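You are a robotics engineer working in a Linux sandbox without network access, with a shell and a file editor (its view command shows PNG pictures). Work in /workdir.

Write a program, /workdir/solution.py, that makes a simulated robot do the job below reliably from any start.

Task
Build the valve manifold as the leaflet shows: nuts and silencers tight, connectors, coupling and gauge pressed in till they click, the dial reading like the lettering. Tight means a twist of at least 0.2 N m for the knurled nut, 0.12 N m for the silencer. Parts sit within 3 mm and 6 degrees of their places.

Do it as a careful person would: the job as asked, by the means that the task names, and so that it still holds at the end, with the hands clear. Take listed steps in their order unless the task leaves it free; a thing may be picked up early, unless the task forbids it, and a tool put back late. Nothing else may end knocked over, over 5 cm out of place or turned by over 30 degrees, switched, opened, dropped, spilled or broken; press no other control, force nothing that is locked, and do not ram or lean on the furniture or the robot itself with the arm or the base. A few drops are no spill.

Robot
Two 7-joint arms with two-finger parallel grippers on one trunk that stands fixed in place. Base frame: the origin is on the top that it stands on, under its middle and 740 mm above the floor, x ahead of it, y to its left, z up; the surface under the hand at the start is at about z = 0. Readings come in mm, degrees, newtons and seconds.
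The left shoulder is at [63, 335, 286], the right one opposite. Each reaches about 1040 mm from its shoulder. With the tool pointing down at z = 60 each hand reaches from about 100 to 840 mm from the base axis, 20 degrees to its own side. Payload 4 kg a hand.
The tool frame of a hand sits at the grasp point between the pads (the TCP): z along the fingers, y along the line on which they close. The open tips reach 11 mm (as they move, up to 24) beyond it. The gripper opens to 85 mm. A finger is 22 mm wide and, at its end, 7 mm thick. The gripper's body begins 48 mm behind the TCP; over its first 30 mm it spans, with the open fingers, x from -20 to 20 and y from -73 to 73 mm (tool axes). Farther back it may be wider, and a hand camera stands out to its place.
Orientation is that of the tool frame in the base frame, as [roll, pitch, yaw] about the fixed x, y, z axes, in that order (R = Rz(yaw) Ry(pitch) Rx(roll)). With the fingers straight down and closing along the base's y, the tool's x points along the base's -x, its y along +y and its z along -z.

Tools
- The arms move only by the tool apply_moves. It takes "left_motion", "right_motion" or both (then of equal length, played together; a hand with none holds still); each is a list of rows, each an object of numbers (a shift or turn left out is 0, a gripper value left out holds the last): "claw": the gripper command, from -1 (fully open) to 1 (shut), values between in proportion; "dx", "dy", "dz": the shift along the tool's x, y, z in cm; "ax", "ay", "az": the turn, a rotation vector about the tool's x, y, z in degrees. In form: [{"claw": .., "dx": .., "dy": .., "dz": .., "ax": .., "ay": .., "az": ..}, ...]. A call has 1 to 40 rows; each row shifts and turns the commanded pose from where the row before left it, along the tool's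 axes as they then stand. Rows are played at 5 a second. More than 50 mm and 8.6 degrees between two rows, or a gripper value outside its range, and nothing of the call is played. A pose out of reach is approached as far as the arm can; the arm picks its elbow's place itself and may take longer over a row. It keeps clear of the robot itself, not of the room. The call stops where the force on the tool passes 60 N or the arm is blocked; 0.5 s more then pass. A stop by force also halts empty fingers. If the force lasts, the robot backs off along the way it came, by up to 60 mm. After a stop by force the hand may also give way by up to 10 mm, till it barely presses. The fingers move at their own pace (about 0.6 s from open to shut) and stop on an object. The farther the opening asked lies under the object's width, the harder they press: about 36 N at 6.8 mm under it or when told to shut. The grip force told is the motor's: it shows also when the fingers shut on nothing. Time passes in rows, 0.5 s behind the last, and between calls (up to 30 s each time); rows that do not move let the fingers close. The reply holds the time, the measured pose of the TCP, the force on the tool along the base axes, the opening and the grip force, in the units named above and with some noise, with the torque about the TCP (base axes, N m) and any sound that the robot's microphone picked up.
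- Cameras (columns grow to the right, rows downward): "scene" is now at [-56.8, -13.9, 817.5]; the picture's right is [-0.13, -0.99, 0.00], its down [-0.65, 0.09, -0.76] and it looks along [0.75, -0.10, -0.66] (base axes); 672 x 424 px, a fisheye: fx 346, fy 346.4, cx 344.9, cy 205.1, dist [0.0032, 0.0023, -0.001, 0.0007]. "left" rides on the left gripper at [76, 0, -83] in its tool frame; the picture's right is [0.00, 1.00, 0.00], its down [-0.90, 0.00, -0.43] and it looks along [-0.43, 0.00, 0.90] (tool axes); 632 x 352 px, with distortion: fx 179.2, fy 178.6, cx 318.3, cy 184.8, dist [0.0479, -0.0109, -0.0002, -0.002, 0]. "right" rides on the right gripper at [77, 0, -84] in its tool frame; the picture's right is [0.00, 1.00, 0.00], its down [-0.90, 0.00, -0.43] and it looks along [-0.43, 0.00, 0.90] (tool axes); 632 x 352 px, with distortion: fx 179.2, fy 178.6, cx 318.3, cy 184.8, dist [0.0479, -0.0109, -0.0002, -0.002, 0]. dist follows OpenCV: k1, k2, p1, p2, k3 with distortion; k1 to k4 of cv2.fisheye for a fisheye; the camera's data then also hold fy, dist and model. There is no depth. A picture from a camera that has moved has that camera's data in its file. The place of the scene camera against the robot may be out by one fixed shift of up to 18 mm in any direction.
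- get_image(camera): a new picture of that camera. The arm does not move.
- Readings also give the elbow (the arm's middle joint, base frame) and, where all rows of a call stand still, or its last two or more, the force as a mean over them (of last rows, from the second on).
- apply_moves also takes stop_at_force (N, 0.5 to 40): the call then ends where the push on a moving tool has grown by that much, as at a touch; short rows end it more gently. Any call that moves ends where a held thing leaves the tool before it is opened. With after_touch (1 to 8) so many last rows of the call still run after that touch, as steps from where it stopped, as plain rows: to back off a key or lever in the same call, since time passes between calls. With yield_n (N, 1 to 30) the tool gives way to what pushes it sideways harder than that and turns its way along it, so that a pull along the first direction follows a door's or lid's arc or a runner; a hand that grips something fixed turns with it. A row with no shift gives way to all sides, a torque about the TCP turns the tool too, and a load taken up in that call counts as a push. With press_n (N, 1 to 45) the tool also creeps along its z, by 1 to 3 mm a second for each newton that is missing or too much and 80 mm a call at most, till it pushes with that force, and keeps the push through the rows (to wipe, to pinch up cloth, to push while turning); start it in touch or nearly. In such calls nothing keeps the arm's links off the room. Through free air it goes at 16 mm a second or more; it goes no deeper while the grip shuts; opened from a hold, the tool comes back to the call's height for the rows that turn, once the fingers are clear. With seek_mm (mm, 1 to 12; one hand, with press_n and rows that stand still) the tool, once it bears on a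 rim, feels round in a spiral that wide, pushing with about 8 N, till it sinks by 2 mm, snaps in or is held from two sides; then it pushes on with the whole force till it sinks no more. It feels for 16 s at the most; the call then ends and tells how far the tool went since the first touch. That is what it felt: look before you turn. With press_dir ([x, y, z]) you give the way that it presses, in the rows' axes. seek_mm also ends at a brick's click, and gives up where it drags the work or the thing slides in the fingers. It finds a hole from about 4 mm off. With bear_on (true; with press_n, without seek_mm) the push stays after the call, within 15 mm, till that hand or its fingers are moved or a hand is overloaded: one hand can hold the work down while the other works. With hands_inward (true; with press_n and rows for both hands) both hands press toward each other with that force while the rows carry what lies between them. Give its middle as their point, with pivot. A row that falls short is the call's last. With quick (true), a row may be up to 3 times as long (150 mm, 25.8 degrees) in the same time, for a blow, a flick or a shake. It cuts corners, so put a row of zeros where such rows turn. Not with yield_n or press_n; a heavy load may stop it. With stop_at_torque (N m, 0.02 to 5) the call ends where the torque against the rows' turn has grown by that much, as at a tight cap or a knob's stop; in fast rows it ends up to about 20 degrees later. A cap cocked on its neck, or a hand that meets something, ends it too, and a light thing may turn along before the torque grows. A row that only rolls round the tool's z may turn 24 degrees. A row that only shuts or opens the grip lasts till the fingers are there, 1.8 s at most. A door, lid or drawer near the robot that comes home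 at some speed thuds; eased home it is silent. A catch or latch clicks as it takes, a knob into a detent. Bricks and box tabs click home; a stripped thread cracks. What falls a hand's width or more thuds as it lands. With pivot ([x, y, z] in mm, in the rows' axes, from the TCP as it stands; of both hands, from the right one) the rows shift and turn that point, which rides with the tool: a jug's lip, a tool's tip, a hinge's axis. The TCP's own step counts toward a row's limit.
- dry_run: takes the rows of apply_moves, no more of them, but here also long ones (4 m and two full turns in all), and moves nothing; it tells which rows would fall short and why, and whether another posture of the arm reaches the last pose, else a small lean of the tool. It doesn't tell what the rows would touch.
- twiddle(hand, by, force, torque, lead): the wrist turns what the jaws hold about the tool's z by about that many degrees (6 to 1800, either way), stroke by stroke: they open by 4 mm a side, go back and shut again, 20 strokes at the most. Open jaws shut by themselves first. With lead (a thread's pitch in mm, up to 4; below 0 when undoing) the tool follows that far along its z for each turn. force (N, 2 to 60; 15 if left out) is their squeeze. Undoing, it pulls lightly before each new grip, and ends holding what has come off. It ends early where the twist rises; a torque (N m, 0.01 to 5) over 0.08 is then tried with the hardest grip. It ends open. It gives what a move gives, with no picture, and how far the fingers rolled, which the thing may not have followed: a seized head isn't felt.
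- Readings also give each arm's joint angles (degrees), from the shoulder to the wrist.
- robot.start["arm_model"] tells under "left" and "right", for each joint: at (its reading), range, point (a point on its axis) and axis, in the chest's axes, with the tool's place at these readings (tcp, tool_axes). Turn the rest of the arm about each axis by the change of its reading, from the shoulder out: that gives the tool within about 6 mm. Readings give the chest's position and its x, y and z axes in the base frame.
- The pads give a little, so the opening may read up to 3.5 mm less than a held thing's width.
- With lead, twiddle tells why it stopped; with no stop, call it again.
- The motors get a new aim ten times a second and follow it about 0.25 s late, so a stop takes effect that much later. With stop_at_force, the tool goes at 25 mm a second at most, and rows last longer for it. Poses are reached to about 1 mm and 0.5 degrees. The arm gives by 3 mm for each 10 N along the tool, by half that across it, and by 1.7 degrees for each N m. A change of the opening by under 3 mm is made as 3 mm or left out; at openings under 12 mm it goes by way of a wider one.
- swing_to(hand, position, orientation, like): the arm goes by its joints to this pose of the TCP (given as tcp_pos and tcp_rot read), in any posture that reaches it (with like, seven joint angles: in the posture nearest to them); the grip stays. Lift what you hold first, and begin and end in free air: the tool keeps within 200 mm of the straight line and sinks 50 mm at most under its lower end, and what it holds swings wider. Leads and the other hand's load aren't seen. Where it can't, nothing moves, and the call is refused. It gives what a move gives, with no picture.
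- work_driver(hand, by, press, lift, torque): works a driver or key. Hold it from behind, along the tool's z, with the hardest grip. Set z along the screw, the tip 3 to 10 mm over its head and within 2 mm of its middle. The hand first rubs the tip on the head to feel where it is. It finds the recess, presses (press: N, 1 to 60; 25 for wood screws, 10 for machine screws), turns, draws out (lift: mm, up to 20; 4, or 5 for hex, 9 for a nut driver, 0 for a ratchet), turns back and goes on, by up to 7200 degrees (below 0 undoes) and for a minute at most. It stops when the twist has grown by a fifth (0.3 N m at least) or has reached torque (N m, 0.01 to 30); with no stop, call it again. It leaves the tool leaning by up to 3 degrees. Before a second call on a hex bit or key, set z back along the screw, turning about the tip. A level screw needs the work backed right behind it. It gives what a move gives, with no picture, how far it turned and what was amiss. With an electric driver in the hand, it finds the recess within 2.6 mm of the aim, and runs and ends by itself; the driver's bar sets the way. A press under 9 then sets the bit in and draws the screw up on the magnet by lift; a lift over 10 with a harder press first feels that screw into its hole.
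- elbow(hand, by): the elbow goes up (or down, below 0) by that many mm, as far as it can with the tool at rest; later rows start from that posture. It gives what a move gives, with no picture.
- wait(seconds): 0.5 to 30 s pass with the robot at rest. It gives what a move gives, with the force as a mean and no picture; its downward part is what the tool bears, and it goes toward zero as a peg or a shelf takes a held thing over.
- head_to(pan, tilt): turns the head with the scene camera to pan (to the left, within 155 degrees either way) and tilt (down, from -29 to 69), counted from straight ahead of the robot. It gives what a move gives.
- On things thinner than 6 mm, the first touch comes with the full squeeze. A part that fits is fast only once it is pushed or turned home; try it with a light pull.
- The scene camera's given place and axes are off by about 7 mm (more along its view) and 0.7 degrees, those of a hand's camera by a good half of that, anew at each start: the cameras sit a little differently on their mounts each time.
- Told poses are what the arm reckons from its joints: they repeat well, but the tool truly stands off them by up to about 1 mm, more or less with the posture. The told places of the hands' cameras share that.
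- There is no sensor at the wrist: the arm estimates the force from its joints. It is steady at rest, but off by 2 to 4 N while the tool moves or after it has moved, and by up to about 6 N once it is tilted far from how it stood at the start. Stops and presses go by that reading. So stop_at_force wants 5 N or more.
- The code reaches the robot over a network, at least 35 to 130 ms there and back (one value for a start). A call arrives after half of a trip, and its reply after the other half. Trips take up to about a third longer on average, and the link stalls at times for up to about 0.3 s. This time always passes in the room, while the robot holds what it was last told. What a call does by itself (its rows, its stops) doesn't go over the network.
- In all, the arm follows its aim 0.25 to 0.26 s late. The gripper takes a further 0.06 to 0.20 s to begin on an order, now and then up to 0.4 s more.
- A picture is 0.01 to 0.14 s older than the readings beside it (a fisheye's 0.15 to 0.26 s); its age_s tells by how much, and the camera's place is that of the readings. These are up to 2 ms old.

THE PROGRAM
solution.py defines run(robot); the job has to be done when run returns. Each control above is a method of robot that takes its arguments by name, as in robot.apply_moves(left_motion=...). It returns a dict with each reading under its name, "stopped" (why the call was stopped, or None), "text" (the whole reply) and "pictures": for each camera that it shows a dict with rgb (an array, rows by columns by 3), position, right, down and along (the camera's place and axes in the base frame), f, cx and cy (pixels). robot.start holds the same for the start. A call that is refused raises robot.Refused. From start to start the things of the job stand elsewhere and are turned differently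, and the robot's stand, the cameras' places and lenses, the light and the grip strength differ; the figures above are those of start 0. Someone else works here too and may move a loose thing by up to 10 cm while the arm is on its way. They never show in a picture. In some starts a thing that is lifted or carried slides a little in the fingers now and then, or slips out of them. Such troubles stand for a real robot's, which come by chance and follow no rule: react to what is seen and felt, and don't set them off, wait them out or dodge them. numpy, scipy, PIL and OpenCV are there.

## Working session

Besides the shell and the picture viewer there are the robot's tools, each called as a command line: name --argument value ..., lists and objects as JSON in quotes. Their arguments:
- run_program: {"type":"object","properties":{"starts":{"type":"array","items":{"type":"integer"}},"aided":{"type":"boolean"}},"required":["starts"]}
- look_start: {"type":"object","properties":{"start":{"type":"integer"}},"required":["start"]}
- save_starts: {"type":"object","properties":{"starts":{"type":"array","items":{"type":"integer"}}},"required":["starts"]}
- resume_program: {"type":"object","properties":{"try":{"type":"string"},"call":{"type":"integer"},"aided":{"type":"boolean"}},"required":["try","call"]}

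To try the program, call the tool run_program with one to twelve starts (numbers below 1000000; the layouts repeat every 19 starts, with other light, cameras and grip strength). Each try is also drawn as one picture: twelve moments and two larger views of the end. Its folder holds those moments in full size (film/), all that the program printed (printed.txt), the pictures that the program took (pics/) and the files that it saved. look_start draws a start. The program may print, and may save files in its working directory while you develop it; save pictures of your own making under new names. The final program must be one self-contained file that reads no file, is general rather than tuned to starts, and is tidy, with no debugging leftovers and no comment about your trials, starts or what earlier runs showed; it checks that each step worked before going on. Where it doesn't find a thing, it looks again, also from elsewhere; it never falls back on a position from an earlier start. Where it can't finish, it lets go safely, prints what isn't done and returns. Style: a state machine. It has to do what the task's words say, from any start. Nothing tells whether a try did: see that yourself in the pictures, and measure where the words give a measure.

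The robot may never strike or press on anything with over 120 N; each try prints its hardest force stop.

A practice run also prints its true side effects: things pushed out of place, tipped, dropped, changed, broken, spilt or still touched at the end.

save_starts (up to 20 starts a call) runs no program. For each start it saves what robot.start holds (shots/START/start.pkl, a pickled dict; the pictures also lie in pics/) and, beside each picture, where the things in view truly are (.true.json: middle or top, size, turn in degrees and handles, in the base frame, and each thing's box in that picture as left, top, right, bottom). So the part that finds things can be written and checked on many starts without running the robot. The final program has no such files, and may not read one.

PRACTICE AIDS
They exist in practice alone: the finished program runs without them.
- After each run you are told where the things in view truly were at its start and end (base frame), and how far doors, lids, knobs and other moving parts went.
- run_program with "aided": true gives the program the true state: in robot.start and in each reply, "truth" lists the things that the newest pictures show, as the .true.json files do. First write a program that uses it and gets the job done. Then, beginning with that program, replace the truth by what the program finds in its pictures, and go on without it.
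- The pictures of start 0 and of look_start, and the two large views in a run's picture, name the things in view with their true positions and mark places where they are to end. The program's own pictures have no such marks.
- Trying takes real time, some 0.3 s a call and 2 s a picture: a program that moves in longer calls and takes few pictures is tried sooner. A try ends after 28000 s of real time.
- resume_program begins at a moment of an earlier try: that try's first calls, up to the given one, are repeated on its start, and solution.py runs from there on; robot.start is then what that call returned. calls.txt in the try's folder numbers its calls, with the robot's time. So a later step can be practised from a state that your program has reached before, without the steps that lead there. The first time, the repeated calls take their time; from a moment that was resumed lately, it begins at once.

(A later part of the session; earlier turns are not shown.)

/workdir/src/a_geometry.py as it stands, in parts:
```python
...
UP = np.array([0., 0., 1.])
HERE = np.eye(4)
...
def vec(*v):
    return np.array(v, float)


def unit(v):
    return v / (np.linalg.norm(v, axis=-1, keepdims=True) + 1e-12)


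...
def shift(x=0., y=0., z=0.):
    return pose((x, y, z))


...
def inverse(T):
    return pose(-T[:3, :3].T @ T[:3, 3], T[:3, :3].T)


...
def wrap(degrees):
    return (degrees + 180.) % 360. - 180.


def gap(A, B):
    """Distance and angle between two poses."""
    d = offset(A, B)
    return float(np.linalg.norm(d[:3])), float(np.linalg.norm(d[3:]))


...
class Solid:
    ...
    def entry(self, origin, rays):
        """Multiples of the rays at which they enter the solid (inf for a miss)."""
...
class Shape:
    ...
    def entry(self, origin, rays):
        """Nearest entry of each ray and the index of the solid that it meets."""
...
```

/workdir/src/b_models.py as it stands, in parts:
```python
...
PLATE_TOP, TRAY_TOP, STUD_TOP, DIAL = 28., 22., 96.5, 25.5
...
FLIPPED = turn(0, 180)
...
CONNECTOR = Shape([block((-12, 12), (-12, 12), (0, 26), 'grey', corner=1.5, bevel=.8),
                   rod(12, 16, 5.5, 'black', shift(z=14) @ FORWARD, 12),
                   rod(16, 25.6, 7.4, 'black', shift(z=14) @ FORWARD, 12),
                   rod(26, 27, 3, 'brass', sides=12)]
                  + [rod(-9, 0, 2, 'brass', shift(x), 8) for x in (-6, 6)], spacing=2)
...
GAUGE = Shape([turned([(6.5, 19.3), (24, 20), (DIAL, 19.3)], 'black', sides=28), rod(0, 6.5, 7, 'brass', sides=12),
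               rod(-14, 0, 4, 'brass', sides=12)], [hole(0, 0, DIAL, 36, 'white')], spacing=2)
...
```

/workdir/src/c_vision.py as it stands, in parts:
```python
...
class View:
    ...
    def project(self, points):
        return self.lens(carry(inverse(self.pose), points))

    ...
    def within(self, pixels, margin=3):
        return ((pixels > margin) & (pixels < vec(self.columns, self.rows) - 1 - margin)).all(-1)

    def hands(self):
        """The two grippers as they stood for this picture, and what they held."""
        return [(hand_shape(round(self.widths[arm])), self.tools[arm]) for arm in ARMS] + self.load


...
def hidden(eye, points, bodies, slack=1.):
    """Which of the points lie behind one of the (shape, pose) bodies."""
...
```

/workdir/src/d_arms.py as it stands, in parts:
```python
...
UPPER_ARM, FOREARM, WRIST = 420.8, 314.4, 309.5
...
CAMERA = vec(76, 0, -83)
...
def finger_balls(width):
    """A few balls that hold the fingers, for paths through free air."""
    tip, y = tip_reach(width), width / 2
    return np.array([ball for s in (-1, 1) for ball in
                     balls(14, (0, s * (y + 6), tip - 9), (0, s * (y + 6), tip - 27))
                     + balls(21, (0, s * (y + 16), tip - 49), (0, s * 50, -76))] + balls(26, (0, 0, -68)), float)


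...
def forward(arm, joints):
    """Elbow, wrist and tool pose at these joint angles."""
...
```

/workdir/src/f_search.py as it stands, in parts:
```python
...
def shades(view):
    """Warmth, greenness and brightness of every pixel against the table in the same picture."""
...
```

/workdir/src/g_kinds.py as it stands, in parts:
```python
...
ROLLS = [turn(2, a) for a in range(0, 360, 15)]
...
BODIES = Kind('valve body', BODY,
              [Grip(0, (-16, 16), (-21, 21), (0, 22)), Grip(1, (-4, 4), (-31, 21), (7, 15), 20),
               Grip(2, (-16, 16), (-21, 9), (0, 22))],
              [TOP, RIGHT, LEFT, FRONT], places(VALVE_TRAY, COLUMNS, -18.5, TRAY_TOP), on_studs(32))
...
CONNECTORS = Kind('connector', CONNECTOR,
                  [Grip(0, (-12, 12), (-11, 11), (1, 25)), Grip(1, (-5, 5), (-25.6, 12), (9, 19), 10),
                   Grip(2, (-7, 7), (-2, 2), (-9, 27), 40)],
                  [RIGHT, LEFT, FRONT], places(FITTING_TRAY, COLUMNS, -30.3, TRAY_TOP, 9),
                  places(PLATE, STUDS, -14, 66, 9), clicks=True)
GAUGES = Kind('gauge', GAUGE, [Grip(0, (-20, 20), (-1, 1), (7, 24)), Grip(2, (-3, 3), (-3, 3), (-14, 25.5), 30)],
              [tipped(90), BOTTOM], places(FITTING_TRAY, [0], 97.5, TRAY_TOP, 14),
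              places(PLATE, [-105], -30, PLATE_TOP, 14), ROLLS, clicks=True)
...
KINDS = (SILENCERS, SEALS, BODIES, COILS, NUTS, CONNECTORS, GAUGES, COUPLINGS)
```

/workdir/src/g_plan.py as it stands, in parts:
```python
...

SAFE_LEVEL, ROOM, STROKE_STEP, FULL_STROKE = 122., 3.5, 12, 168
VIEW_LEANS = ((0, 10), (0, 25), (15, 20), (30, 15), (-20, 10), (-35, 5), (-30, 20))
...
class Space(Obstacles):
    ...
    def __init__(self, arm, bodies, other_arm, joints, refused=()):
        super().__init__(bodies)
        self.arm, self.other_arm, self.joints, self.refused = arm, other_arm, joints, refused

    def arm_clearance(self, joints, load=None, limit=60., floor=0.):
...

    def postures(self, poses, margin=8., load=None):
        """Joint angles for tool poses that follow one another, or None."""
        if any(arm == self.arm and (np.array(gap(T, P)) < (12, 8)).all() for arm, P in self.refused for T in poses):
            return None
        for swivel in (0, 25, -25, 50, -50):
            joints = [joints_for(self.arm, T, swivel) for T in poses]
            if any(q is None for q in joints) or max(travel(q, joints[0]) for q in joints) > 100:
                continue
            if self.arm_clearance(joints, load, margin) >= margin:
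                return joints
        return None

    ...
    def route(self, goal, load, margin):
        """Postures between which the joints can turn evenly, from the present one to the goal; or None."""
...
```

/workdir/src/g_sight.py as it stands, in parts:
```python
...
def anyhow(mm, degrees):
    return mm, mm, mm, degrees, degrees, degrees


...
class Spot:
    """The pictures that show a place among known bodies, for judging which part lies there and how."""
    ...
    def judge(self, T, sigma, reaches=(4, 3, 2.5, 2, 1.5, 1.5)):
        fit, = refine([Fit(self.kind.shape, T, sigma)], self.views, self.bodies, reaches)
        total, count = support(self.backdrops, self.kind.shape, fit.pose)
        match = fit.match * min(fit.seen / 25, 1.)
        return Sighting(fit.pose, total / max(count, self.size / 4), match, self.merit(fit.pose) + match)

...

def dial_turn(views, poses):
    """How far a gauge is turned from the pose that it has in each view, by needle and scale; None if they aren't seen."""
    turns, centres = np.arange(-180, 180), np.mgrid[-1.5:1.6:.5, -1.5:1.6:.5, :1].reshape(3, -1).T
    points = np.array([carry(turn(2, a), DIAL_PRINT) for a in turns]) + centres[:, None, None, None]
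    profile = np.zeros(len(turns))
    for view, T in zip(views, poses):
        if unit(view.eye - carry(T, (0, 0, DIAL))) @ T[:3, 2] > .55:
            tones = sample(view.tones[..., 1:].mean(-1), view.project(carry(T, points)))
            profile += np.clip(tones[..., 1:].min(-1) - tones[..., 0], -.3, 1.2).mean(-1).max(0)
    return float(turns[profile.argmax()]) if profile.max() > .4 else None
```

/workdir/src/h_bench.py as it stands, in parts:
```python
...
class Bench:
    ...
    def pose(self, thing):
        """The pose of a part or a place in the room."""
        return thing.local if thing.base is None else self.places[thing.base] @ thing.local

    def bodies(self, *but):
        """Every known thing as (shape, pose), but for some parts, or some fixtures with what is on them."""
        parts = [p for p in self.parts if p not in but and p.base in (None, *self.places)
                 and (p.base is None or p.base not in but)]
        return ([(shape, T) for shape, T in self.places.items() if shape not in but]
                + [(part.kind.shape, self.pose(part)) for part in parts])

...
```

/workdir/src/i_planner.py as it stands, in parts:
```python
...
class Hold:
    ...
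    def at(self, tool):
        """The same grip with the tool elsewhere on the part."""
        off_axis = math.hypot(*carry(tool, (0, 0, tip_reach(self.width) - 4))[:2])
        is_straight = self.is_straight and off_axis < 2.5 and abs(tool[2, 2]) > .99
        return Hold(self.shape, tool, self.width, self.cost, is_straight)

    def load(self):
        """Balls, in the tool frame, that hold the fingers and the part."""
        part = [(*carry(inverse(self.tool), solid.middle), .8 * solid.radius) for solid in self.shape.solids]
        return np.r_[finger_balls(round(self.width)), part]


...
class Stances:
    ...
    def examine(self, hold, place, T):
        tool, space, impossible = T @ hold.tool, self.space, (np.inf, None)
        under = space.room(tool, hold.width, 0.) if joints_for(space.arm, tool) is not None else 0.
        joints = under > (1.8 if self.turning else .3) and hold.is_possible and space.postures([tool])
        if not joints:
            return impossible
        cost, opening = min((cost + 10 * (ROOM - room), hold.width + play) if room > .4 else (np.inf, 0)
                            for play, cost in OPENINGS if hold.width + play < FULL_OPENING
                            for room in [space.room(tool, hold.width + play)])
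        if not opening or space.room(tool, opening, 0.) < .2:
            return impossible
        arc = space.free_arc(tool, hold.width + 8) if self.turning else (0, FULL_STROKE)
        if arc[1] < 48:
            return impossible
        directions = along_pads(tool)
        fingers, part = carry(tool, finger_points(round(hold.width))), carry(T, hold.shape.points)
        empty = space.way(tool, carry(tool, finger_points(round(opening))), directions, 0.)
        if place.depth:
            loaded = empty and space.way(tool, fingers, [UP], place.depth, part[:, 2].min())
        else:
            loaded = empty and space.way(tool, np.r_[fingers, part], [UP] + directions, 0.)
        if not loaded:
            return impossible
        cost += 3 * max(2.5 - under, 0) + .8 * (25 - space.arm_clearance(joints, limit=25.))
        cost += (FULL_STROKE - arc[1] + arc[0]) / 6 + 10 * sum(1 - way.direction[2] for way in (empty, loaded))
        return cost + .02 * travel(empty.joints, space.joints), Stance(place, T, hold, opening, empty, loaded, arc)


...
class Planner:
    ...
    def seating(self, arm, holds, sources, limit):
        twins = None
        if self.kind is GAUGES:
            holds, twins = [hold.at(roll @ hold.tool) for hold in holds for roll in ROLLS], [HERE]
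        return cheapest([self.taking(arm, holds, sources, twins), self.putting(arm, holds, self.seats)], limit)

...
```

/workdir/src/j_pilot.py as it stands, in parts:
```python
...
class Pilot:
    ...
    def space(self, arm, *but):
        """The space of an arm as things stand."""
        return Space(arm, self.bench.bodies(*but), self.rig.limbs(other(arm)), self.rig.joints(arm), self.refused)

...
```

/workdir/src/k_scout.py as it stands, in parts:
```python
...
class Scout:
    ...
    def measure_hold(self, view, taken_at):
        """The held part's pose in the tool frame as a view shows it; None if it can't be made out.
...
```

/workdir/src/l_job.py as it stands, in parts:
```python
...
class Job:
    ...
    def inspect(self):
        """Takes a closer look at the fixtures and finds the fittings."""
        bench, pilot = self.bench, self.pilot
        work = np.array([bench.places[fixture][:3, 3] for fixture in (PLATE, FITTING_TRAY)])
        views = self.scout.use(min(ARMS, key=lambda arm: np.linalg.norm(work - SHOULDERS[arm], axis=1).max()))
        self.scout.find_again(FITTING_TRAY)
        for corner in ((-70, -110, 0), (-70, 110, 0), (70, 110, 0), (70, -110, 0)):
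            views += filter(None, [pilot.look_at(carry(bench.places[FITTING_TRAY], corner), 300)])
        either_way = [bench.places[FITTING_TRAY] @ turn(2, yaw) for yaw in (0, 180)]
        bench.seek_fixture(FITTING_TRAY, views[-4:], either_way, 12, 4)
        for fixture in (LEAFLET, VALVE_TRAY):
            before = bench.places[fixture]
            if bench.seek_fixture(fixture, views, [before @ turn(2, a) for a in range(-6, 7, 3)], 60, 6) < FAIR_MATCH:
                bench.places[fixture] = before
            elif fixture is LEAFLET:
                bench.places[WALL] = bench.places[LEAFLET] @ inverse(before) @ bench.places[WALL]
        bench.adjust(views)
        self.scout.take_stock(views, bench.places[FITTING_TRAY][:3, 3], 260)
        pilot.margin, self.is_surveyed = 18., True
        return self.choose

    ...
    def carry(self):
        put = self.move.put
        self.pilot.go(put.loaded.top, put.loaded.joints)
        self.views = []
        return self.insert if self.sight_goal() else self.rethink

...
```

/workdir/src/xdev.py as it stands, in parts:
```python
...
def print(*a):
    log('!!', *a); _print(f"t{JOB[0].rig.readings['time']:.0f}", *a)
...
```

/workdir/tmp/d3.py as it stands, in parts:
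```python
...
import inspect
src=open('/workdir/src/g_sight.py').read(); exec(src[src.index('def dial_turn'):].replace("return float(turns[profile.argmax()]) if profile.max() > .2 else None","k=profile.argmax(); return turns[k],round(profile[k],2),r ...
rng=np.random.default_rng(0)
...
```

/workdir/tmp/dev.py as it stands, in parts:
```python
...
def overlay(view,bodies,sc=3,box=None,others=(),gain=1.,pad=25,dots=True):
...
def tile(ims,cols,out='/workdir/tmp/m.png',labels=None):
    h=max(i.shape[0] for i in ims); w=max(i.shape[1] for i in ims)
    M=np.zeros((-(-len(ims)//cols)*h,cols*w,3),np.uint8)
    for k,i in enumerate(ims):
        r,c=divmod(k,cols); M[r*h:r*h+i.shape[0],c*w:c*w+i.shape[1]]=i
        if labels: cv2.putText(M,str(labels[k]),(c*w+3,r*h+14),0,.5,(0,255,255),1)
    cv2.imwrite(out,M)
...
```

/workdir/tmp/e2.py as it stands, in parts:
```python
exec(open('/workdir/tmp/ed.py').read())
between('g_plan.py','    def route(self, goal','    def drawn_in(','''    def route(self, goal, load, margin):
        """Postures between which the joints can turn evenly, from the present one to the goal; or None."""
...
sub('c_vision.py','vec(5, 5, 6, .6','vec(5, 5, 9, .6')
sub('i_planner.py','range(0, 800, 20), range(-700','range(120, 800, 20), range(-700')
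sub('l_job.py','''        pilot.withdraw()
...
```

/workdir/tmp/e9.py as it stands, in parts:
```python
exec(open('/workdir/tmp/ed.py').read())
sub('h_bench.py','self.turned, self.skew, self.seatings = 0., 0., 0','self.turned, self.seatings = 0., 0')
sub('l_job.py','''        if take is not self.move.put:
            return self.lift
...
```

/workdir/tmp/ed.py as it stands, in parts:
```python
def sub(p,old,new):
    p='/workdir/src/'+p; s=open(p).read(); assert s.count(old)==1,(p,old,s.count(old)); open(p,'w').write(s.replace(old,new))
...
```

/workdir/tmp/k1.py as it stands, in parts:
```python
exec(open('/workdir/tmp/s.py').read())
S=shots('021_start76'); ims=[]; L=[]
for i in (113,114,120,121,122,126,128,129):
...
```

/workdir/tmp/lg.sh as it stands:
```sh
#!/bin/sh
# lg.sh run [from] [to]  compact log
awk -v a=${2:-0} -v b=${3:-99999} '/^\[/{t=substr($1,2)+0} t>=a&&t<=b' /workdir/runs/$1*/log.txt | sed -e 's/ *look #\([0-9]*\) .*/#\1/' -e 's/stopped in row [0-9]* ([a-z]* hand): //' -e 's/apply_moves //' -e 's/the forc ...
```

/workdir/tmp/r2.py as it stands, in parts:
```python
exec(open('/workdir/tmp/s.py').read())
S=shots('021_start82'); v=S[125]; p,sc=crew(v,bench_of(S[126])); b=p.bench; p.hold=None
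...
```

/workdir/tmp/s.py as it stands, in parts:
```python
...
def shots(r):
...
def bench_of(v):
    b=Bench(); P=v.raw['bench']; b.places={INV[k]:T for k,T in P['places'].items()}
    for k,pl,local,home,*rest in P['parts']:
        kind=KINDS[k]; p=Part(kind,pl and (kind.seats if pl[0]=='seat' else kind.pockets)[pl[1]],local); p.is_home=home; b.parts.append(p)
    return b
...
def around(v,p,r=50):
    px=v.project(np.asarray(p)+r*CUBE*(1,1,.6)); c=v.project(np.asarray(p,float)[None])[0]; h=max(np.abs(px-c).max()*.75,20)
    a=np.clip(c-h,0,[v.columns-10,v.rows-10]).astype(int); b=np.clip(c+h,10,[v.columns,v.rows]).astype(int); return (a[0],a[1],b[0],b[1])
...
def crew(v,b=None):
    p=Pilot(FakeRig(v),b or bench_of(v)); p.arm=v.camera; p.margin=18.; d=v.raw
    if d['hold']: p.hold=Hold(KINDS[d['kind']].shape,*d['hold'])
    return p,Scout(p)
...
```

```bash
cd /workdir; cat tmp/ed.py; python - <<'E'
exec(open('tmp/ed.py').read())
sub('i_planner.py','''        self.arm, self.other_arm, self.joints, self.refused = arm, other_arm, joints, refused
''','''        self.arm, self.other_arm, self.joints, self.tried = arm, other_arm, joints, []
        self.refused = [T for name, T in refused if name == arm]
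''')
sub('i_planner.py','''        if any(arm == self.arm and (np.array(gap(T, P)) < (12, 8)).all() for arm, P in self.refused for T in poses):
            return None
''','''        if any(self.is_refused(T) for T in poses):
            return None
''')
sub('i_planner.py','''    def postures(self, poses, margin=8., load=None):''','''    def is_refused(self, T):
        """Whether the arm has failed to get to this pose, or twice to poses with the wrist at this place."""
        near = [P for P in self.refused if np.linalg.norm((T - P)[:3] @ (0, 0, -WRIST, 1)) < 60]
        return len(near) > 1 or any((np.array(gap(T, P)) < (12, 8)).all() for P in near)

    def reaches(self, joints):
        """Whether there is a way to a posture; it is worked out once for each place of the wrist."""
        wrist = forward(self.arm, joints)[1]
        distance, answer = min(((np.linalg.norm(wrist - point), answer) for point, answer in self.tried),
                               default=(np.inf, None))
        if distance > (60 if answer else 30):
            answer = self.route(joints, finger_balls(45), WORK_MARGIN) is not None
            self.tried.append((wrist, answer))
        return answer

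    def postures(self, poses, margin=8., load=None):''')
sub('i_planner.py','SAFE_LEVEL, ROOM, STROKE_STEP, FULL_STROKE = 122., 3.5, 12, 168','SAFE_LEVEL, WORK_MARGIN, ROOM, STROKE_STEP, FULL_STROKE = 122., 18., 3.5, 12, 168')
sub('l_job.py','pilot.margin, self.is_surveyed = 18., True','pilot.margin, self.is_surveyed = WORK_MARGIN, True')
sub('g_plan.py','''        if not loaded:
            return impossible
''','''        if not loaded or not space.reaches(empty.joints):
            return impossible
''')
E
cat > tmp/k2.py <<'E'
exec(open('/workdir/tmp/s.py').read())
import inspect
exec(open('/workdir/src/g_sight.py').read().split('def dial_turn')[1].join(['def dial_prof','']).replace('> .55','> .1').replace('return float(turns[profile.argmax()]) if profile.max() > .4 else None','return turns[profile.argmax()], round(profile.max(),2), round(profile[np.abs(wrap(turns-turns[profile.argmax()]))>6].max(),2)'))
S=shots('021_start76'); ims=[]; lab=[]
for i in (147,148,152,153,157,167,177,182,183,187,192,197):
    v=S[i]; d=v.raw
    if d['hold'] and KINDS[d['kind']] is GAUGES:
        p,sc=crew(v); held=sc.measure_hold(v,p.tool)
        T=v.tools[v.camera]@held; f=unit(v.eye-carry(T,(0,0,DIAL)))@T[:3,2]
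        ims.append(overlay(v,[(GAUGE,T)],300,around(v,carry(T,(0,0,15)),35),dots=False)); lab.append(f'{i} f{f:.2f} {dial_prof([v],[T])}')
print(*lab,sep='\n'); tile(ims[:8],4,labels=[l[:10] for l in lab])
E
python tmp/k2.py
```

```text
def sub(p,old,new):
    p='/workdir/src/'+p; s=open(p).read(); assert s.count(old)==1,(p,old,s.count(old)); open(p,'w').write(s.replace(old,new))
def between(p,a,b,new):
    p='/workdir/src/'+p; s=open(p).read(); i=s.index(a); j=s.index(b,i) if b else len(s); open(p,'w').write(s[:i]+new+s[j:])
147 f0.53 (np.int64(-1), np.float64(0.8), np.float64(0.56))
148 f0.53 (np.int64(-1), np.float64(0.8), np.float64(0.57))
152 f0.53 (np.int64(-1), np.float64(0.8), np.float64(0.57))
153 f0.53 (np.int64(-1), np.float64(0.8), np.float64(0.58))
157 f0.52 (np.int64(-1), np.float64(0.77), np.float64(0.52))
167 f0.53 (np.int64(-1), np.float64(0.79), np.float64(0.55))
177 f0.53 (np.int64(-1), np.float64(0.78), np.float64(0.55))
182 f0.53 (np.int64(-1), np.float64(0.8), np.float64(0.57))
183 f0.53 (np.int64(-1), np.float64(0.8), np.float64(0.56))
187 f0.52 (np.int64(0), np.float64(0.79), np.float64(0.57))
192 f0.53 (np.int64(0), np.float64(0.8), np.float64(0.58))
197 f0.52 (np.int64(0), np.float64(0.78), np.float64(0.57))Traceback (most recent call last):
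  File "<stdin>", line 2, in <module>
  File "<string>", line 2, in sub
AssertionError: ('/workdir/src/i_planner.py', '        self.arm, self.other_arm, self.joints, self.refused = arm, other_arm, joints, refused\n', 0)
```

```bash
cd /workdir; grep -n "other_arm, self.joints\|is_refused\|def reaches\|WORK_MARGIN" src/*.py; ls -la src
```

```text
src/g_plan.py:71:        self.arm, self.other_arm, self.joints, self.refused = arm, other_arm, joints, refused
total 168
drwxr-xr-x 2 agent agent  4096 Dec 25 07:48 .
drwxr-xr-x 9 agent agent  4096 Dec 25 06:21 ..
-rw-r--r-- 1 agent agent 12080 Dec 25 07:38 a_geometry.py
-rw-r--r-- 1 agent agent  3566 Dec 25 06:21 b_models.py
-rw-r--r-- 1 agent agent 11147 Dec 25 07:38 c_vision.py
-rw-r--r-- 1 agent agent  5943 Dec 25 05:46 d_arms.py
-rw-r--r-- 1 agent agent  3494 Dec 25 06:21 e_rig.py
-rw-r--r-- 1 agent agent  9779 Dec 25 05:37 f_search.py
-rw-r--r-- 1 agent agent  5818 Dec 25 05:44 g_kinds.py
-rw-r--r-- 1 agent agent  9574 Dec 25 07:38 g_plan.py
-rw-r--r-- 1 agent agent  4566 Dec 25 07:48 g_sight.py
-rw-r--r-- 1 agent agent  6929 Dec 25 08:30 h_bench.py
-rw-r--r-- 1 agent agent 16990 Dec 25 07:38 i_planner.py
-rw-r--r-- 1 agent agent  5541 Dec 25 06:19 j_pilot.py
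-rw-r--r-- 1 agent agent 10571 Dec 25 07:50 k_scout.py
-rw-r--r-- 1 agent agent 21151 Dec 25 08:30 l_job.py
-rw-r--r-- 1 agent agent  7591 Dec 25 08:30 xdev.py
```

```bash
cd /workdir; python - <<'E'
exec(open('tmp/ed.py').read())
sub('g_plan.py','''        self.arm, self.other_arm, self.joints, self.refused = arm, other_arm, joints, refused
''','''        self.arm, self.other_arm, self.joints, self.tried = arm, other_arm, joints, []
        self.refused = [T for name, T in refused if name == arm]
''')
sub('g_plan.py','''        if any(arm == self.arm and (np.array(gap(T, P)) < (12, 8)).all() for arm, P in self.refused for T in poses):
            return None
''','''        if any(self.is_refused(T) for T in poses):
            return None
''')
sub('g_plan.py','''    def postures(self, poses, margin=8., load=None):''','''    def is_refused(self, T):
        """Whether the arm has failed to get to this pose, or twice to poses with the wrist at this place."""
        near = [P for P in self.refused if np.linalg.norm((T - P)[:3] @ (0, 0, -WRIST, 1)) < 60]
        return len(near) > 1 or any((np.array(gap(T, P)) < (12, 8)).all() for P in near)

    def reaches(self, joints):
        """Whether there is a way to a posture; it is worked out once for each place of the wrist."""
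        wrist = forward(self.arm, joints)[1]
        distance, answer = min(((np.linalg.norm(wrist - point), answer) for point, answer in self.tried),
                               default=(np.inf, None))
        if distance > (60 if answer else 30):
            answer = self.route(joints, finger_balls(45), WORK_MARGIN) is not None
            self.tried.append((wrist, answer))
        return answer

    def postures(self, poses, margin=8., load=None):''')
sub('g_plan.py','SAFE_LEVEL, ROOM, STROKE_STEP, FULL_STROKE = 122., 3.5, 12, 168','SAFE_LEVEL, WORK_MARGIN, ROOM, STROKE_STEP, FULL_STROKE = 122., 18., 3.5, 12, 168')
sub('l_job.py','pilot.margin, self.is_surveyed = 18., True','pilot.margin, self.is_surveyed = WORK_MARGIN, True')
sub('i_planner.py','''        if not loaded:
            return impossible
''','''        if not loaded or not space.reaches(empty.joints):
            return impossible
''')
E
```

```text
(no output)
```

View /workdir/tmp/m.png

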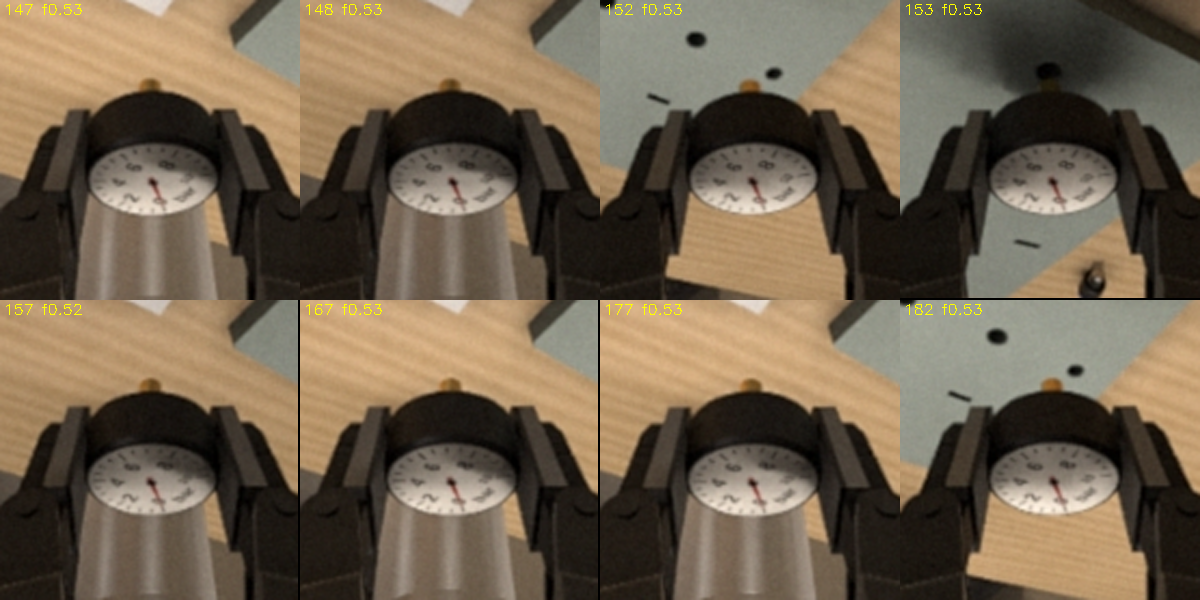

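```bash
cd /workdir; python - <<'E'
exec(open('tmp/ed.py').read())
sub('g_sight.py','@ T[:3, 2] > .55:','@ T[:3, 2] > .3:')
sub('i_planner.py','''            holds, twins = [hold.at(roll @ hold.tool) for hold in holds for roll in ROLLS], [HERE]
''','''            holds = [hold for hold in holds if unit(carry(hold.tool, CAMERA) - DIAL * UP)[2] > .4]
            holds, twins = [hold.at(roll @ hold.tool) for hold in holds for roll in ROLLS], [HERE]
''')
E
W=230 tmp/lg.sh 021_start76 1640 1900 | cut -c1-260 | head -50
```

```text
[1656s examine|#113|#114| identify connector c2.0 m0.83 M2.53 p[366.2 -526.1 12. ] yaw-11.3 tilt90.0| add connector p[366.2 -526.1 12. ] yaw-11.3 tilt90.0 loose
[1674s choose| PLAN right c44 w24 seat | lean0v sl0 op14 at[294. -461. 23.] | lean0v sl0 op14 at[378. -202. 66.] cpu1
[1674s approach|#115| refit tings m0.95 d[0.3 1.4 0. ]| part c1.2 m0.83 [0.2 0.2 0. 0. 0. -0.4]|#116| part c1.2 m0.88 [-0.3 -0.2 0 0. 0. -0.2]
[1696s grasp| feel short-0.1 miss[-0.5 0.2] | grip 24.0
[1705s carry|#117| hold [-0.6 0.8 -0.3 -0.4 0.5 0. ] 1.36/0.86 | refit plate m0.84 d[1.4 -0.1 0 ]
[1708s insert|#118| hold [0.2 0 0. -0.4 0.3 0.1] 1.24/0.86 | refit plate m0.75 d[-0.1 0.1 0 ]| c792 z100.4 w24.0 stop:force | feel short11.3 miss[0.5 1.2] h8.9
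[1714s press| c793 {'press_n': 28.0, 'seek_mm': 4} z92.8 w24.0 stop:it sank and bears again, or is held fro heard:snap | pressed h1.3 off[0.6 -0.1]
[1718s release| add connector p[379.2 -201.9 66.3] yaw3.2 tilt0.1 placed|#119
[1722s verify| standing connector c1.5 m0.88 [0.4 0 0.3 0.2 0.2 -0.3]| -> HOME
[1722s choose| PLAN right c64 w38 pocket | lean30v sl0 op14 at[366. -526. 12.] | lean60^ sl0 op14 at[295. -461. 22.] cpu1
[1722s approach|#120| part c2.3 m0.71 [0. -1.2 0. 0.5 0. 0 ]|#121| part c2.2 m0.74 [0 0 -0.1 -0.3 0. 0 ]
[1730s grasp| feel short-0.4 miss[0.1 0.2] | grip 37.9
[1739s carry| REFUSED swing_to it found no way there; nothing moved|#122| hold [-1. -0.5 -0.2 -0.8 0.4 0.1] 1.07/0.57 
[1751s insert|#123| hold [-0.3 0.1 0. -0.8 0.2 0.1] 1.02/0.66 | c822 z47.5 w37.9 stop:force | feel short2.6 miss[0.1 -0.1] h0.8
[1758s release| add connector p[296.1 -460.3 22. ] yaw-90.1 tilt0.1 placed|#124
[1762s verify| standing connector c1.4 m0.73 [0.1 0.3 -0.8 -0.3 0 0.6]| -> standing
[1762s choose| PLAN right c17 w24 seat | lean0^ sl0 op14 at[296. -460. 21.] | lean0^ sl0 op14 at[321. -205. 66.] cpu0
[1762s approach|#125| part c0.9 m0.72 [-0.4 0.7 0. 0. 0 1. ]|#126| part c0.8 m0.76 [0.1 0.7 0. 0 0. -0.3]
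[1773s grasp| feel short-0.5 miss[-0.2 0.2] | grip 24.0
[1782s carry|#127| hold [0.3 -0.3 2.6 0 0.4 0 ] 0.53/0.61 
[1786s insert|#128| hold [0 0.1 0. 0.1 0.4 0. ] 0.46/0.62 | refit plate m0.77 d[-0.2 0.2 0 ]| feel short-0.3 miss[-0.8 0.2] h-2.4
[1791s press| c850 {'press_n': 30.0} z93.0 w24.0 | pressed h-3.2 off[0 0.6]| c851 {'press_n': 40.0} z92.9 w24.0 | pressed h-3.3 off[0.1 0.6]
[1794s back_off| c852 {'stop_at_force': 12} z92.7 w24.0 stop:force | feel short-0.1 miss[-0.8 -0.3] h-0.1
[1795s release| add connector p[321.4 -204.8 66.3] yaw3.1 tilt0.1 placed|#129
[1800s verify| refit plate m0.77 d[-0.3 -0.3 -0.4]| standing connector c1.2 m0.69 [0. -0.2 0.4 0.1 0.1 0.1]| -> HOME
[1800s choose| PLAN right c74 w38 table | lean30v sl0 op14 at[183. -386. 12.] | lean30v sl0 op14 at[351. -19. 12.] cpu4
[1800s approach|#130| part c2.0 m0.82 [0 -0.2 -1.3 0.5 0 0 ]|#131| part c1.7 m0.85 [0 0.2 0.1 0.1 0. 0 ]
[1814s grasp| feel short-0.7 miss[-0.6 0.2] | grip 38.4
[1824s carry|#132| hold [-0.3 -0.4 -0.1 0.5 -0.1 -0.1] 1.04/0.82 
[1829s insert|#133| hold [-0.3 -0.2 -0.1 0 0.5 -0.1] 0.79/0.81 | c880 z27.7 w38.4 stop:force | feel short2.6 miss[0.2 -0.4] h0.3
[1837s release| add connector p[351.2 -18.6 12. ] yaw-30.0 tilt90.0 loose|#134
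[1841s choose| PLAN right c41 w38 pocket | lean45^ sl0 op14 at[351. -19. 12.] | lean45v sl0 op14 at[295. -400. 22.] cpu0
[1841s approach|#135| part c2.4 m0.84 [0 0.3 -0.2 0.3 0 0 ]|#136| part c2.5 m0.74 [0 -0.1 0.2 0.1 0 0. ]
[1852s grasp| feel short0.0 miss[-0.1 0 ] | grip 37.9
[1862s carry|#137| hold [0.3 -0.3 0.2 0.5 -0.9 0. ] 0.81/0.82 
[1871s insert|#138| hold [0 -0.5 -0.1 0.9 -0.5 0 ] 0.88/0.82 | c908 z50.9 w37.9 stop:force | feel short2.7 miss[0.2 0.1] h0.9
[1878s release| add connector p[294.8 -400.3 22. ] yaw-90.0 tilt0.1 placed|#139
[1882s verify| refit tings m0.76 d[0.4 -0.1 0.1]| standing connector c0.6 m0.86 [-0.3 0 0.3 -0.2 0 -1. ]| -> standing
[1882s choose| PLAN right c23 w24 seat | lean0v sl0 op14 at[295. -400. 22.] | lean0v sl0 op14 at[263. -208. 66.] cpu0
[1882s approach|#140| part c1.3 m0.81 [0.1 -0.3 0 0. 0 0.6]|#141| part c1.1 m0.89 [0.6 -0.2 0 0 0. -0.2]
[1889s grasp| feel short0.1 miss[0.1 -0.2] | grip 24.0
[1898s carry|#142| hold [-0.4 0.7 -0.3 0.5 0.7 0.1] 1.26/0.84 
```

```bash
cd /workdir; cat > tmp/k1.py <<'E'
exec(open('/workdir/tmp/s.py').read())
S=shots('021_start76'); ims=[]; lab=[]
def part_at(v,p):
    b=bench_of(v); return min((b.pose(q) for q in b.parts if q.kind is CONNECTORS),key=lambda T:np.linalg.norm(T[:2,3]-p))
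T0=part_at(S[120],(366,-526)); T1=part_at(S[126],(296,-460)); T2=part_at(S[130],(183,-386)); T3=part_at(S[140],(295,-400)); T4=part_at(S[135],(351,-19))
for i,T in ((113,T0),(114,T0),(120,T0),(121,T0),(122,None),(126,T1),(127,None),(130,T2),(131,T2),(132,None),(135,T4),(136,T4),(137,None),(141,T3),(142,None)):
    v=S[i]
    if T is None: T=v.tools[v.camera]@inverse(v.raw['hold'][0])
    im=overlay(v,[(CONNECTOR,T)],250,around(v,carry(T,(0,0,12)),30),dots=False); ims.append(im); lab.append(i)
tile(ims,5,labels=lab)
E
python tmp/k1.py
```

```text
(no output)
```

View /workdir/tmp/m.png

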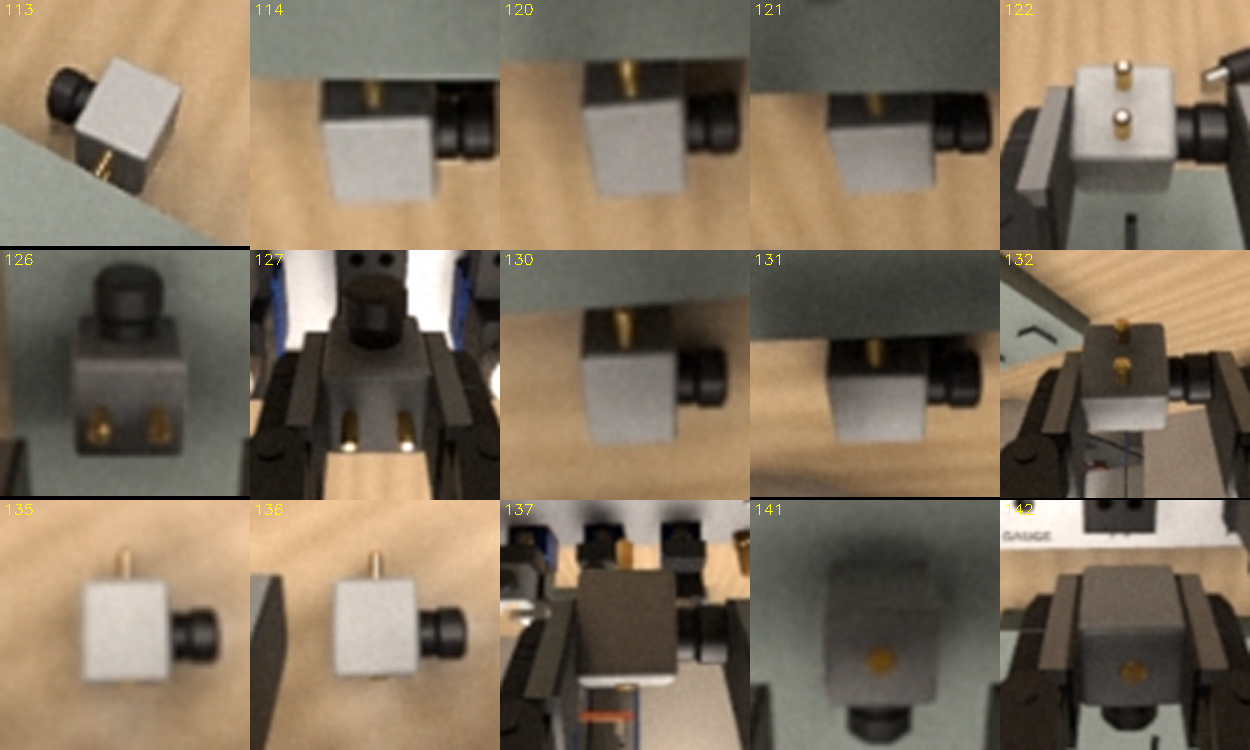

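```bash
cd /workdir; sed -n 150,305p src/a_geometry.py
```

```text
    def surface(self, spacing):
        """Points spread over the faces, with their normals and areas."""
        rings = np.concatenate([self.rings[:1] * 0 + self.rings[0].mean(0), self.rings,
                                self.rings[:1] * 0 + self.rings[-1].mean(0)])
        after = np.roll(rings, -1, 1)
        samples = []
        for a, b, c, d, normal in zip(*(v.reshape(-1, 3) for v in (rings[:-1], after[:-1], rings[1:], after[1:],
                                                                   self.bands))):
            wide, long = np.linalg.norm([b - a, d - c], axis=1), np.linalg.norm(c + d - a - b) / 2
            rows = max(round(long / spacing), 1)
            for v in (np.arange(rows) + .5) / rows:
                width = wide[0] + v * (wide[1] - wide[0])
                count = max(round(width / spacing), 1)
                u = (np.arange(count)[:, None] + .5) / count
                points = (1 - v) * (a + u * (b - a)) + v * (c + u * (d - c))
                samples.append(np.c_[points, np.tile(np.r_[normal, width * long / rows / count], (count, 1))])
        return thinned(np.concatenate(samples), spacing)

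    def distance(self, points):
        """Signed distance; somewhat too small off the edges."""
        return (points @ self.normals.T - self.levels).max(-1)

    def entry(self, origin, rays):
        """Multiples of the rays at which they enter the solid (inf for a miss)."""
        slope = rays @ self.normals.T
        slope[np.abs(slope) < 1e-9] = 1e-9
        t = (self.levels - self.normals @ origin) / slope
        near = np.where(slope < 0, t, -np.inf).max(1)
        far = np.where(slope > 0, t, np.inf).min(1)
        return np.where((near < far) & (far > 0), near, np.inf)


def thinned(samples, spacing):
    """Merges surface samples that lie close together and face the same way."""
    cells = np.c_[np.floor(samples[:, :3] / spacing + .37), np.round(samples[:, 3:6] * 1.4)]
    _, group = np.unique(cells, axis=0, return_inverse=True)
    area = samples[:, 6] + 1e-6
    sums = np.stack([np.bincount(group.ravel(), samples[:, k] * area) for k in range(6)], 1)
    total = np.bincount(group.ravel(), area)
    return np.c_[sums[:, :3] / total[:, None], unit(sums[:, 3:]), total]


def block(x, y, z, colour, corner=0., bevel=0., frame=None):
    """A box over the ranges x, y and z, with rounded upright edges and bevelled ends."""
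    def ring(height, inset):
        r = max(corner - inset, .05) if corner else 0.
        points = []
        for k, (sx, sy) in enumerate(((1, 1), (-1, 1), (-1, -1), (1, -1))):
            cx, cy = x[sx > 0] - sx * (r + inset), y[sy > 0] - sy * (r + inset)
            for a in np.radians(90 * k + (np.linspace(0, 90, 4) if corner else vec(45))):
                points.append((cx + r * math.cos(a), cy + r * math.sin(a), height))
        return points
    steps = [(z[0], 0.), (z[1], 0.)]
    if bevel:
        steps = [(z[0], bevel), (z[0] + bevel, 0.), (z[1] - bevel, 0.), (z[1], bevel)]
    return Solid([ring(*step) for step in steps], colour, frame)


def turned(profile, colour, frame=None, sides=20):
    """A solid of revolution about z through (height, radius) pairs."""
    a = np.arange(sides) * 2 * np.pi / sides
    grow = 2 / (1 + math.cos(math.pi / sides))
    return Solid([np.c_[grow * r * np.cos(a), grow * r * np.sin(a), np.full(sides, z)] for z, r in profile],
                 colour, frame)


def prism(outline, x, colour, frame=None):
    """The convex hull of points in the y-z plane, drawn out over the range x."""
    hull = cv2.convexHull(np.array(outline, np.float32))[:, 0]
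    return Solid([np.c_[np.full(len(hull), end), hull] for end in x], colour, frame)


class Mark:
    """A hole or a spot: a disc or a rectangle in the x-y plane of a frame."""

    def __init__(self, frame, outline, colour):
        self.frame, self.outline, self.colour = frame, np.array(outline, float), colour

    def edges(self):
        ring = carry(self.frame, np.c_[self.outline, np.zeros(len(self.outline))])
        normal = np.tile(self.frame[:3, 2], (len(ring), 1))
        return [ring, np.roll(ring, -1, 0), normal, normal]

    def covers(self, points):
        local = np.abs(carry(inverse(self.frame), points))
        return ((local < np.r_[self.outline.max(0), .5]).all(1)
                & (np.hypot(*local[:, :2].T) < np.hypot(*self.outline[0])))


def disc(frame, diameter, colour='black'):
    a = np.arange(16) * np.pi / 8
    return Mark(frame, .51 * diameter * np.c_[np.cos(a), np.sin(a)], colour)


def slot(frame, length, width):
    return Mark(frame, vec((1, 1), (-1, 1), (-1, -1), (1, -1)) * (length / 2, width / 2), 'black')


class Shape:
    """Solids and marks, with samples of their edges and surfaces."""

    def __init__(self, solids, marks=(), spacing=2.5):
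        self.solids, self.marks = list(solids), list(marks)
        self.corners = np.concatenate([s.corners for s in self.solids])
        self.low, self.high = self.corners.min(0), self.corners.max(0)
        self.middle = (self.low + self.high) / 2
        self.radius = np.linalg.norm(self.corners - self.middle, axis=1).max()
        samples = []
        for index, piece in enumerate(self.solids + self.marks):
            a, b, first, second = piece.edges()
            length = np.linalg.norm(b - a, axis=1)
            count = np.maximum(np.round(length / spacing), 1).astype(int)
            k = np.repeat(np.arange(len(a)), count)
            t = np.concatenate([(np.arange(c) + .5) / c for c in count])[:, None]
            weight = np.minimum(length / count / spacing, 1.)[k]
            samples.append(np.c_[a[k] + t * (b - a)[k], unit(b - a)[k], first[k], second[k], weight,
                                 np.full(len(k), index)])
        samples = np.concatenate(samples)
        samples = samples[samples[:, 12] > .2]
        self.points, self.tangents, self.first, self.second = np.split(samples[:, :12], 4, axis=1)
        self.weights, self.piece = samples[:, 12], samples[:, 13].astype(int)
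        self.is_mark = self.piece >= len(self.solids)
        self.is_crease = (self.first * self.second).sum(1) < .5
        self.spacing = spacing

    def skin(self):
        """Points of the outer surface with their normals, areas and colours."""
        samples = [solid.surface(1.4 * self.spacing) for solid in self.solids]
        colours = np.concatenate([[s.colour] * len(points) for s, points in zip(self.solids, samples)]).astype('U8')
        samples = np.concatenate(samples)
        outside = self.distance(samples[:, :3] + .6 * samples[:, 3:6]) > 0
        samples, colours = samples[outside], colours[outside]
        for mark in self.marks:
            colours[mark.covers(samples[:, :3])] = mark.colour
        return samples[:, :3], samples[:, 3:6], samples[:, 6], colours

    def distance(self, points):
        return np.min([s.distance(points) for s in self.solids], axis=0)

    def entry(self, origin, rays):
        """Nearest entry of each ray and the index of the solid that it meets."""
        t = np.full((len(self.solids), len(rays)), np.inf)
        directions = unit(rays)
        for i, solid in enumerate(self.solids):
            to_middle = solid.middle - origin
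            near = np.flatnonzero(to_middle @ to_middle - (directions @ to_middle) ** 2 < solid.radius ** 2)
            if len(near):
                t[i, near] = solid.entry(origin, rays[near])
        return t.min(0), t.argmin(0)


def joined(bodies, spacing):
    """One shape made of several (shape, pose) bodies."""
    return Shape([Solid(s.rings, s.colour, T) for shape, T in bodies for s in shape.solids],
                 [Mark(T @ m.frame, m.outline, m.colour) for shape, T in bodies for m in shape.marks], spacing)
```

```bash
cd /workdir; cat > tmp/m1.py <<'E'
exec(open('/workdir/tmp/s.py').read())
MIRROR=shift(z=26)@FLIPPED
out=[]
for run in ('019_start3','019_start6','019_start8','021_start76','021_start78','021_start82','021_start84'):
    S=shots(run)
    for i in range(len(S)):
        v=S[i]; d=v.raw
        if d['kind'] is None or v.camera=='scene': continue
        b=bench_of(v); kind=KINDS[d['kind']]
        if kind not in (CONNECTORS,BODIES): continue
        if d['hold']:
            p,sc=crew(v,b); held=sc.measure_hold(v,p.tool)
            if held is not None: out.append((run,i,d['kind'],'hand',v.tools[v.camera]@held,None))
            continue
        ray=v.pose[:3,2]
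        for k,q in enumerate(b.parts):
            if q.kind is kind:
                T=b.pose(q); m=carry(T,kind.shape.middle)
                if np.linalg.norm(m-v.eye)<330 and v.within(v.project(m[None]),20)[0]:
                    sp=Spot(kind,m,[v],b.bodies(q))
                    if sp.views:
                        s=sp.judge(T,anyhow(1.5,2))
                        if s.is_sure: out.append((run,i,d['kind'],'loose' if not q.place else 'placed',s.pose,k))
    print(run,len(out),flush=True)
pickle.dump(out,open('/workdir/tmp/mirror.pkl','wb'))
E
time python tmp/m1.py
```

```text
019_start3 54
019_start6 229
019_start8 229
021_start76 306
021_start78 386
021_start82 461
021_start84 533
real	1m12.273s
user	1m58.168s
sys	0m4.425s
```

```bash
cd /workdir; cat > tmp/m2.py <<'E'
exec(open('/workdir/tmp/s.py').read())
D=pickle.load(open('/workdir/tmp/mirror.pkl','rb')); RUN={}
def lead(shape, studs, T, decoy, view, bodies, dbg=None):
    pixels = view.project(carry(T, np.r_[shape.corners, carry(decoy, shape.corners)]))
    low = np.maximum(pixels.min(0) - 6, 0).astype(int)
    high = np.minimum(pixels.max(0) + 7, (view.columns, view.rows)).astype(int)
    if (high - low < 8).any(): return 0.
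    y, x = np.mgrid[low[1]:high[1], low[0]:high[0]]
    rays, masks = view.rays(np.c_[x.ravel(), y.ravel()]), []
    for P in (T, T @ decoy):
        t, index = shape.entry(carry(inverse(P), view.eye), rays @ P[:3, :3])
        mask = np.isfinite(t) & np.isin(index, studs)
        mask[mask] = ~hidden(view.eye, view.eye + rays[mask] * t[mask, None], list(bodies) + view.hands())
        masks.append(mask.reshape(x.shape))
    apart = cv2.distanceTransform(np.uint8(~(masks[0] | masks[1])), cv2.DIST_L2, 3)
    scale = view.focal[0] / np.linalg.norm(view.eye - carry(T, shape.middle))
    F = shades(view)[y, x] * W
    ring = np.argwhere((apart > 1.2 + .5 * scale) & (apart < 3.5 + 1.5 * scale))
    totals = []
    for own, others in (masks, masks[::-1]):
        core = np.argwhere(own & ~(cv2.dilate(np.uint8(others), np.ones((3, 3))) > 0))
        if not len(core) or not len(ring): totals.append(0.); continue
        near = np.argsort(np.linalg.norm(core[:, None] - ring, axis=2), axis=1)[:, :40]
        d = np.linalg.norm(F[tuple(core.T)][:, None] - F[tuple(ring.T)][near], axis=2)
        contrast = np.percentile(d, 15, axis=1)
        totals.append(np.clip(contrast / TH - 1, -1, 1.5).sum() / scale ** 2 * min(scale, 1.5))
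    if dbg is not None:
        im=np.ascontiguousarray(view.rgb[y,x][:,:,::-1]); f=200/max(im.shape[:2]); im=cv2.resize(im,None,fx=f,fy=f,interpolation=cv2.INTER_CUBIC)
        for m,c in zip(masks,((0,255,0),(0,0,255))):
            cs,_=cv2.findContours(cv2.resize(np.uint8(m),None,fx=f,fy=f,interpolation=cv2.INTER_NEAREST),cv2.RETR_LIST,cv2.CHAIN_APPROX_NONE); cv2.drawContours(im,cs,-1,c,1)
        dbg.append(im)
    return totals[0] - totals[1]
W=vec(1,1.5,.35); TH=.09
def rows(kindno):
    for run,i,k,how,T,pk in D:
        if k!=kindno: continue
        if run not in RUN: RUN[run]=shots(run)
        v=RUN[run][i]; b=bench_of(v); v.load=[]
        wrong=run=='021_start76' and k==5 and 100<i and ((how=='hand' and 122<=i<=128) or (how!='hand' and (np.linalg.norm(T[:2,3]-(366,-526))<20 or (124<=i<=126 and np.linalg.norm(T[:2,3]-(296,-460))<20) or np.linalg.norm(T[:2,3]-(321,-205))<20)))
        yield run,i,how,T,v,(b.bodies(b.parts[pk]) if pk is not None else b.bodies()),wrong
if __name__=='__main__':
  for kindno,studs,decoy in ((5,[3,4,5],shift(z=26)@FLIPPED),(3,[1],shift(z=22)@FLIPPED)):
    R=[];ims=[]
    for run,i,how,T,v,B,wrong in rows(kindno):
        dbg=[]; L=lead(KINDS[kindno].shape,studs,T,decoy,v,B,dbg); R.append((L*(-1 if wrong else 1),how,run[-4:],i,wrong,dbg))
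    for how in ('loose','hand','placed'):
        a=np.array(sorted(r[0] for r in R if r[1]==how))
        if len(a): print(kindno,how,len(a),a[:8].round(),np.percentile(a,[10,25,50,75]).round())
    print([(r[3],round(r[0])) for r in R if r[4]])
    if kindno==5:
        R.sort(key=lambda r:r[0]); tile([r[5][0] for r in R[:24] if r[5]],6,labels=[f'{r[2]} {r[3]} {r[0]:.0f}{"W"*r[4]}' for r in R[:24] if r[5]])
E
time python tmp/m2.py
```

```text
5 loose 137 [-7. -0.  0.  1.  2.  6.  7. 10.] [21. 41. 65. 97.]
5 hand 105 [ 7. 22. 23. 34. 36. 36. 36. 55.] [ 84. 109. 139. 155.]
5 placed 138 [-85. -26.   0.   3.  10.  22.  22.  27.] [ 56.  84. 113. 142.]
[(115, 57), (116, 88), (120, 22), (121, 24), (122, 108), (123, 101), (124, 70), (125, 82), (126, 126), (127, 186), (128, 184), (129, 134), (135, 255), (136, 679), (139, 22), (140, 527), (144, 147)]Traceback (most recent call last):
  File "/workdir/tmp/m2.py", line 51, in <module>
    R.sort(key=lambda r:r[0]); tile([r[5][0] for r in R[:24] if r[5]],6,labels=[f'{r[2]} {r[3]} {r[0]:.0f}{"W"*r[4]}' for r in R[:24] if r[5]])
                                                                                                           ~~~^~~~~
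TypeError: can't multiply sequence by non-int of type 'numpy.bool'

real	0m10.039s
user	0m9.385s
sys	0m1.328s
```

```bash
cd /workdir; sed -i 's/{"W"\*r\[4\]}/{"W"*int(r[4])}/' tmp/m2.py; python tmp/m2.py
```

```text
5 loose 137 [-7. -0.  0.  1.  2.  6.  7. 10.] [21. 41. 65. 97.]
5 hand 105 [ 7. 22. 23. 34. 36. 36. 36. 55.] [ 84. 109. 139. 155.]
5 placed 138 [-85. -26.   0.   3.  10.  22.  22.  27.] [ 56.  84. 113. 142.]
[(115, 57), (116, 88), (120, 22), (121, 24), (122, 108), (123, 101), (124, 70), (125, 82), (126, 126), (127, 186), (128, 184), (129, 134), (135, 255), (136, 679), (139, 22), (140, 527), (144, 147)]
[]
```

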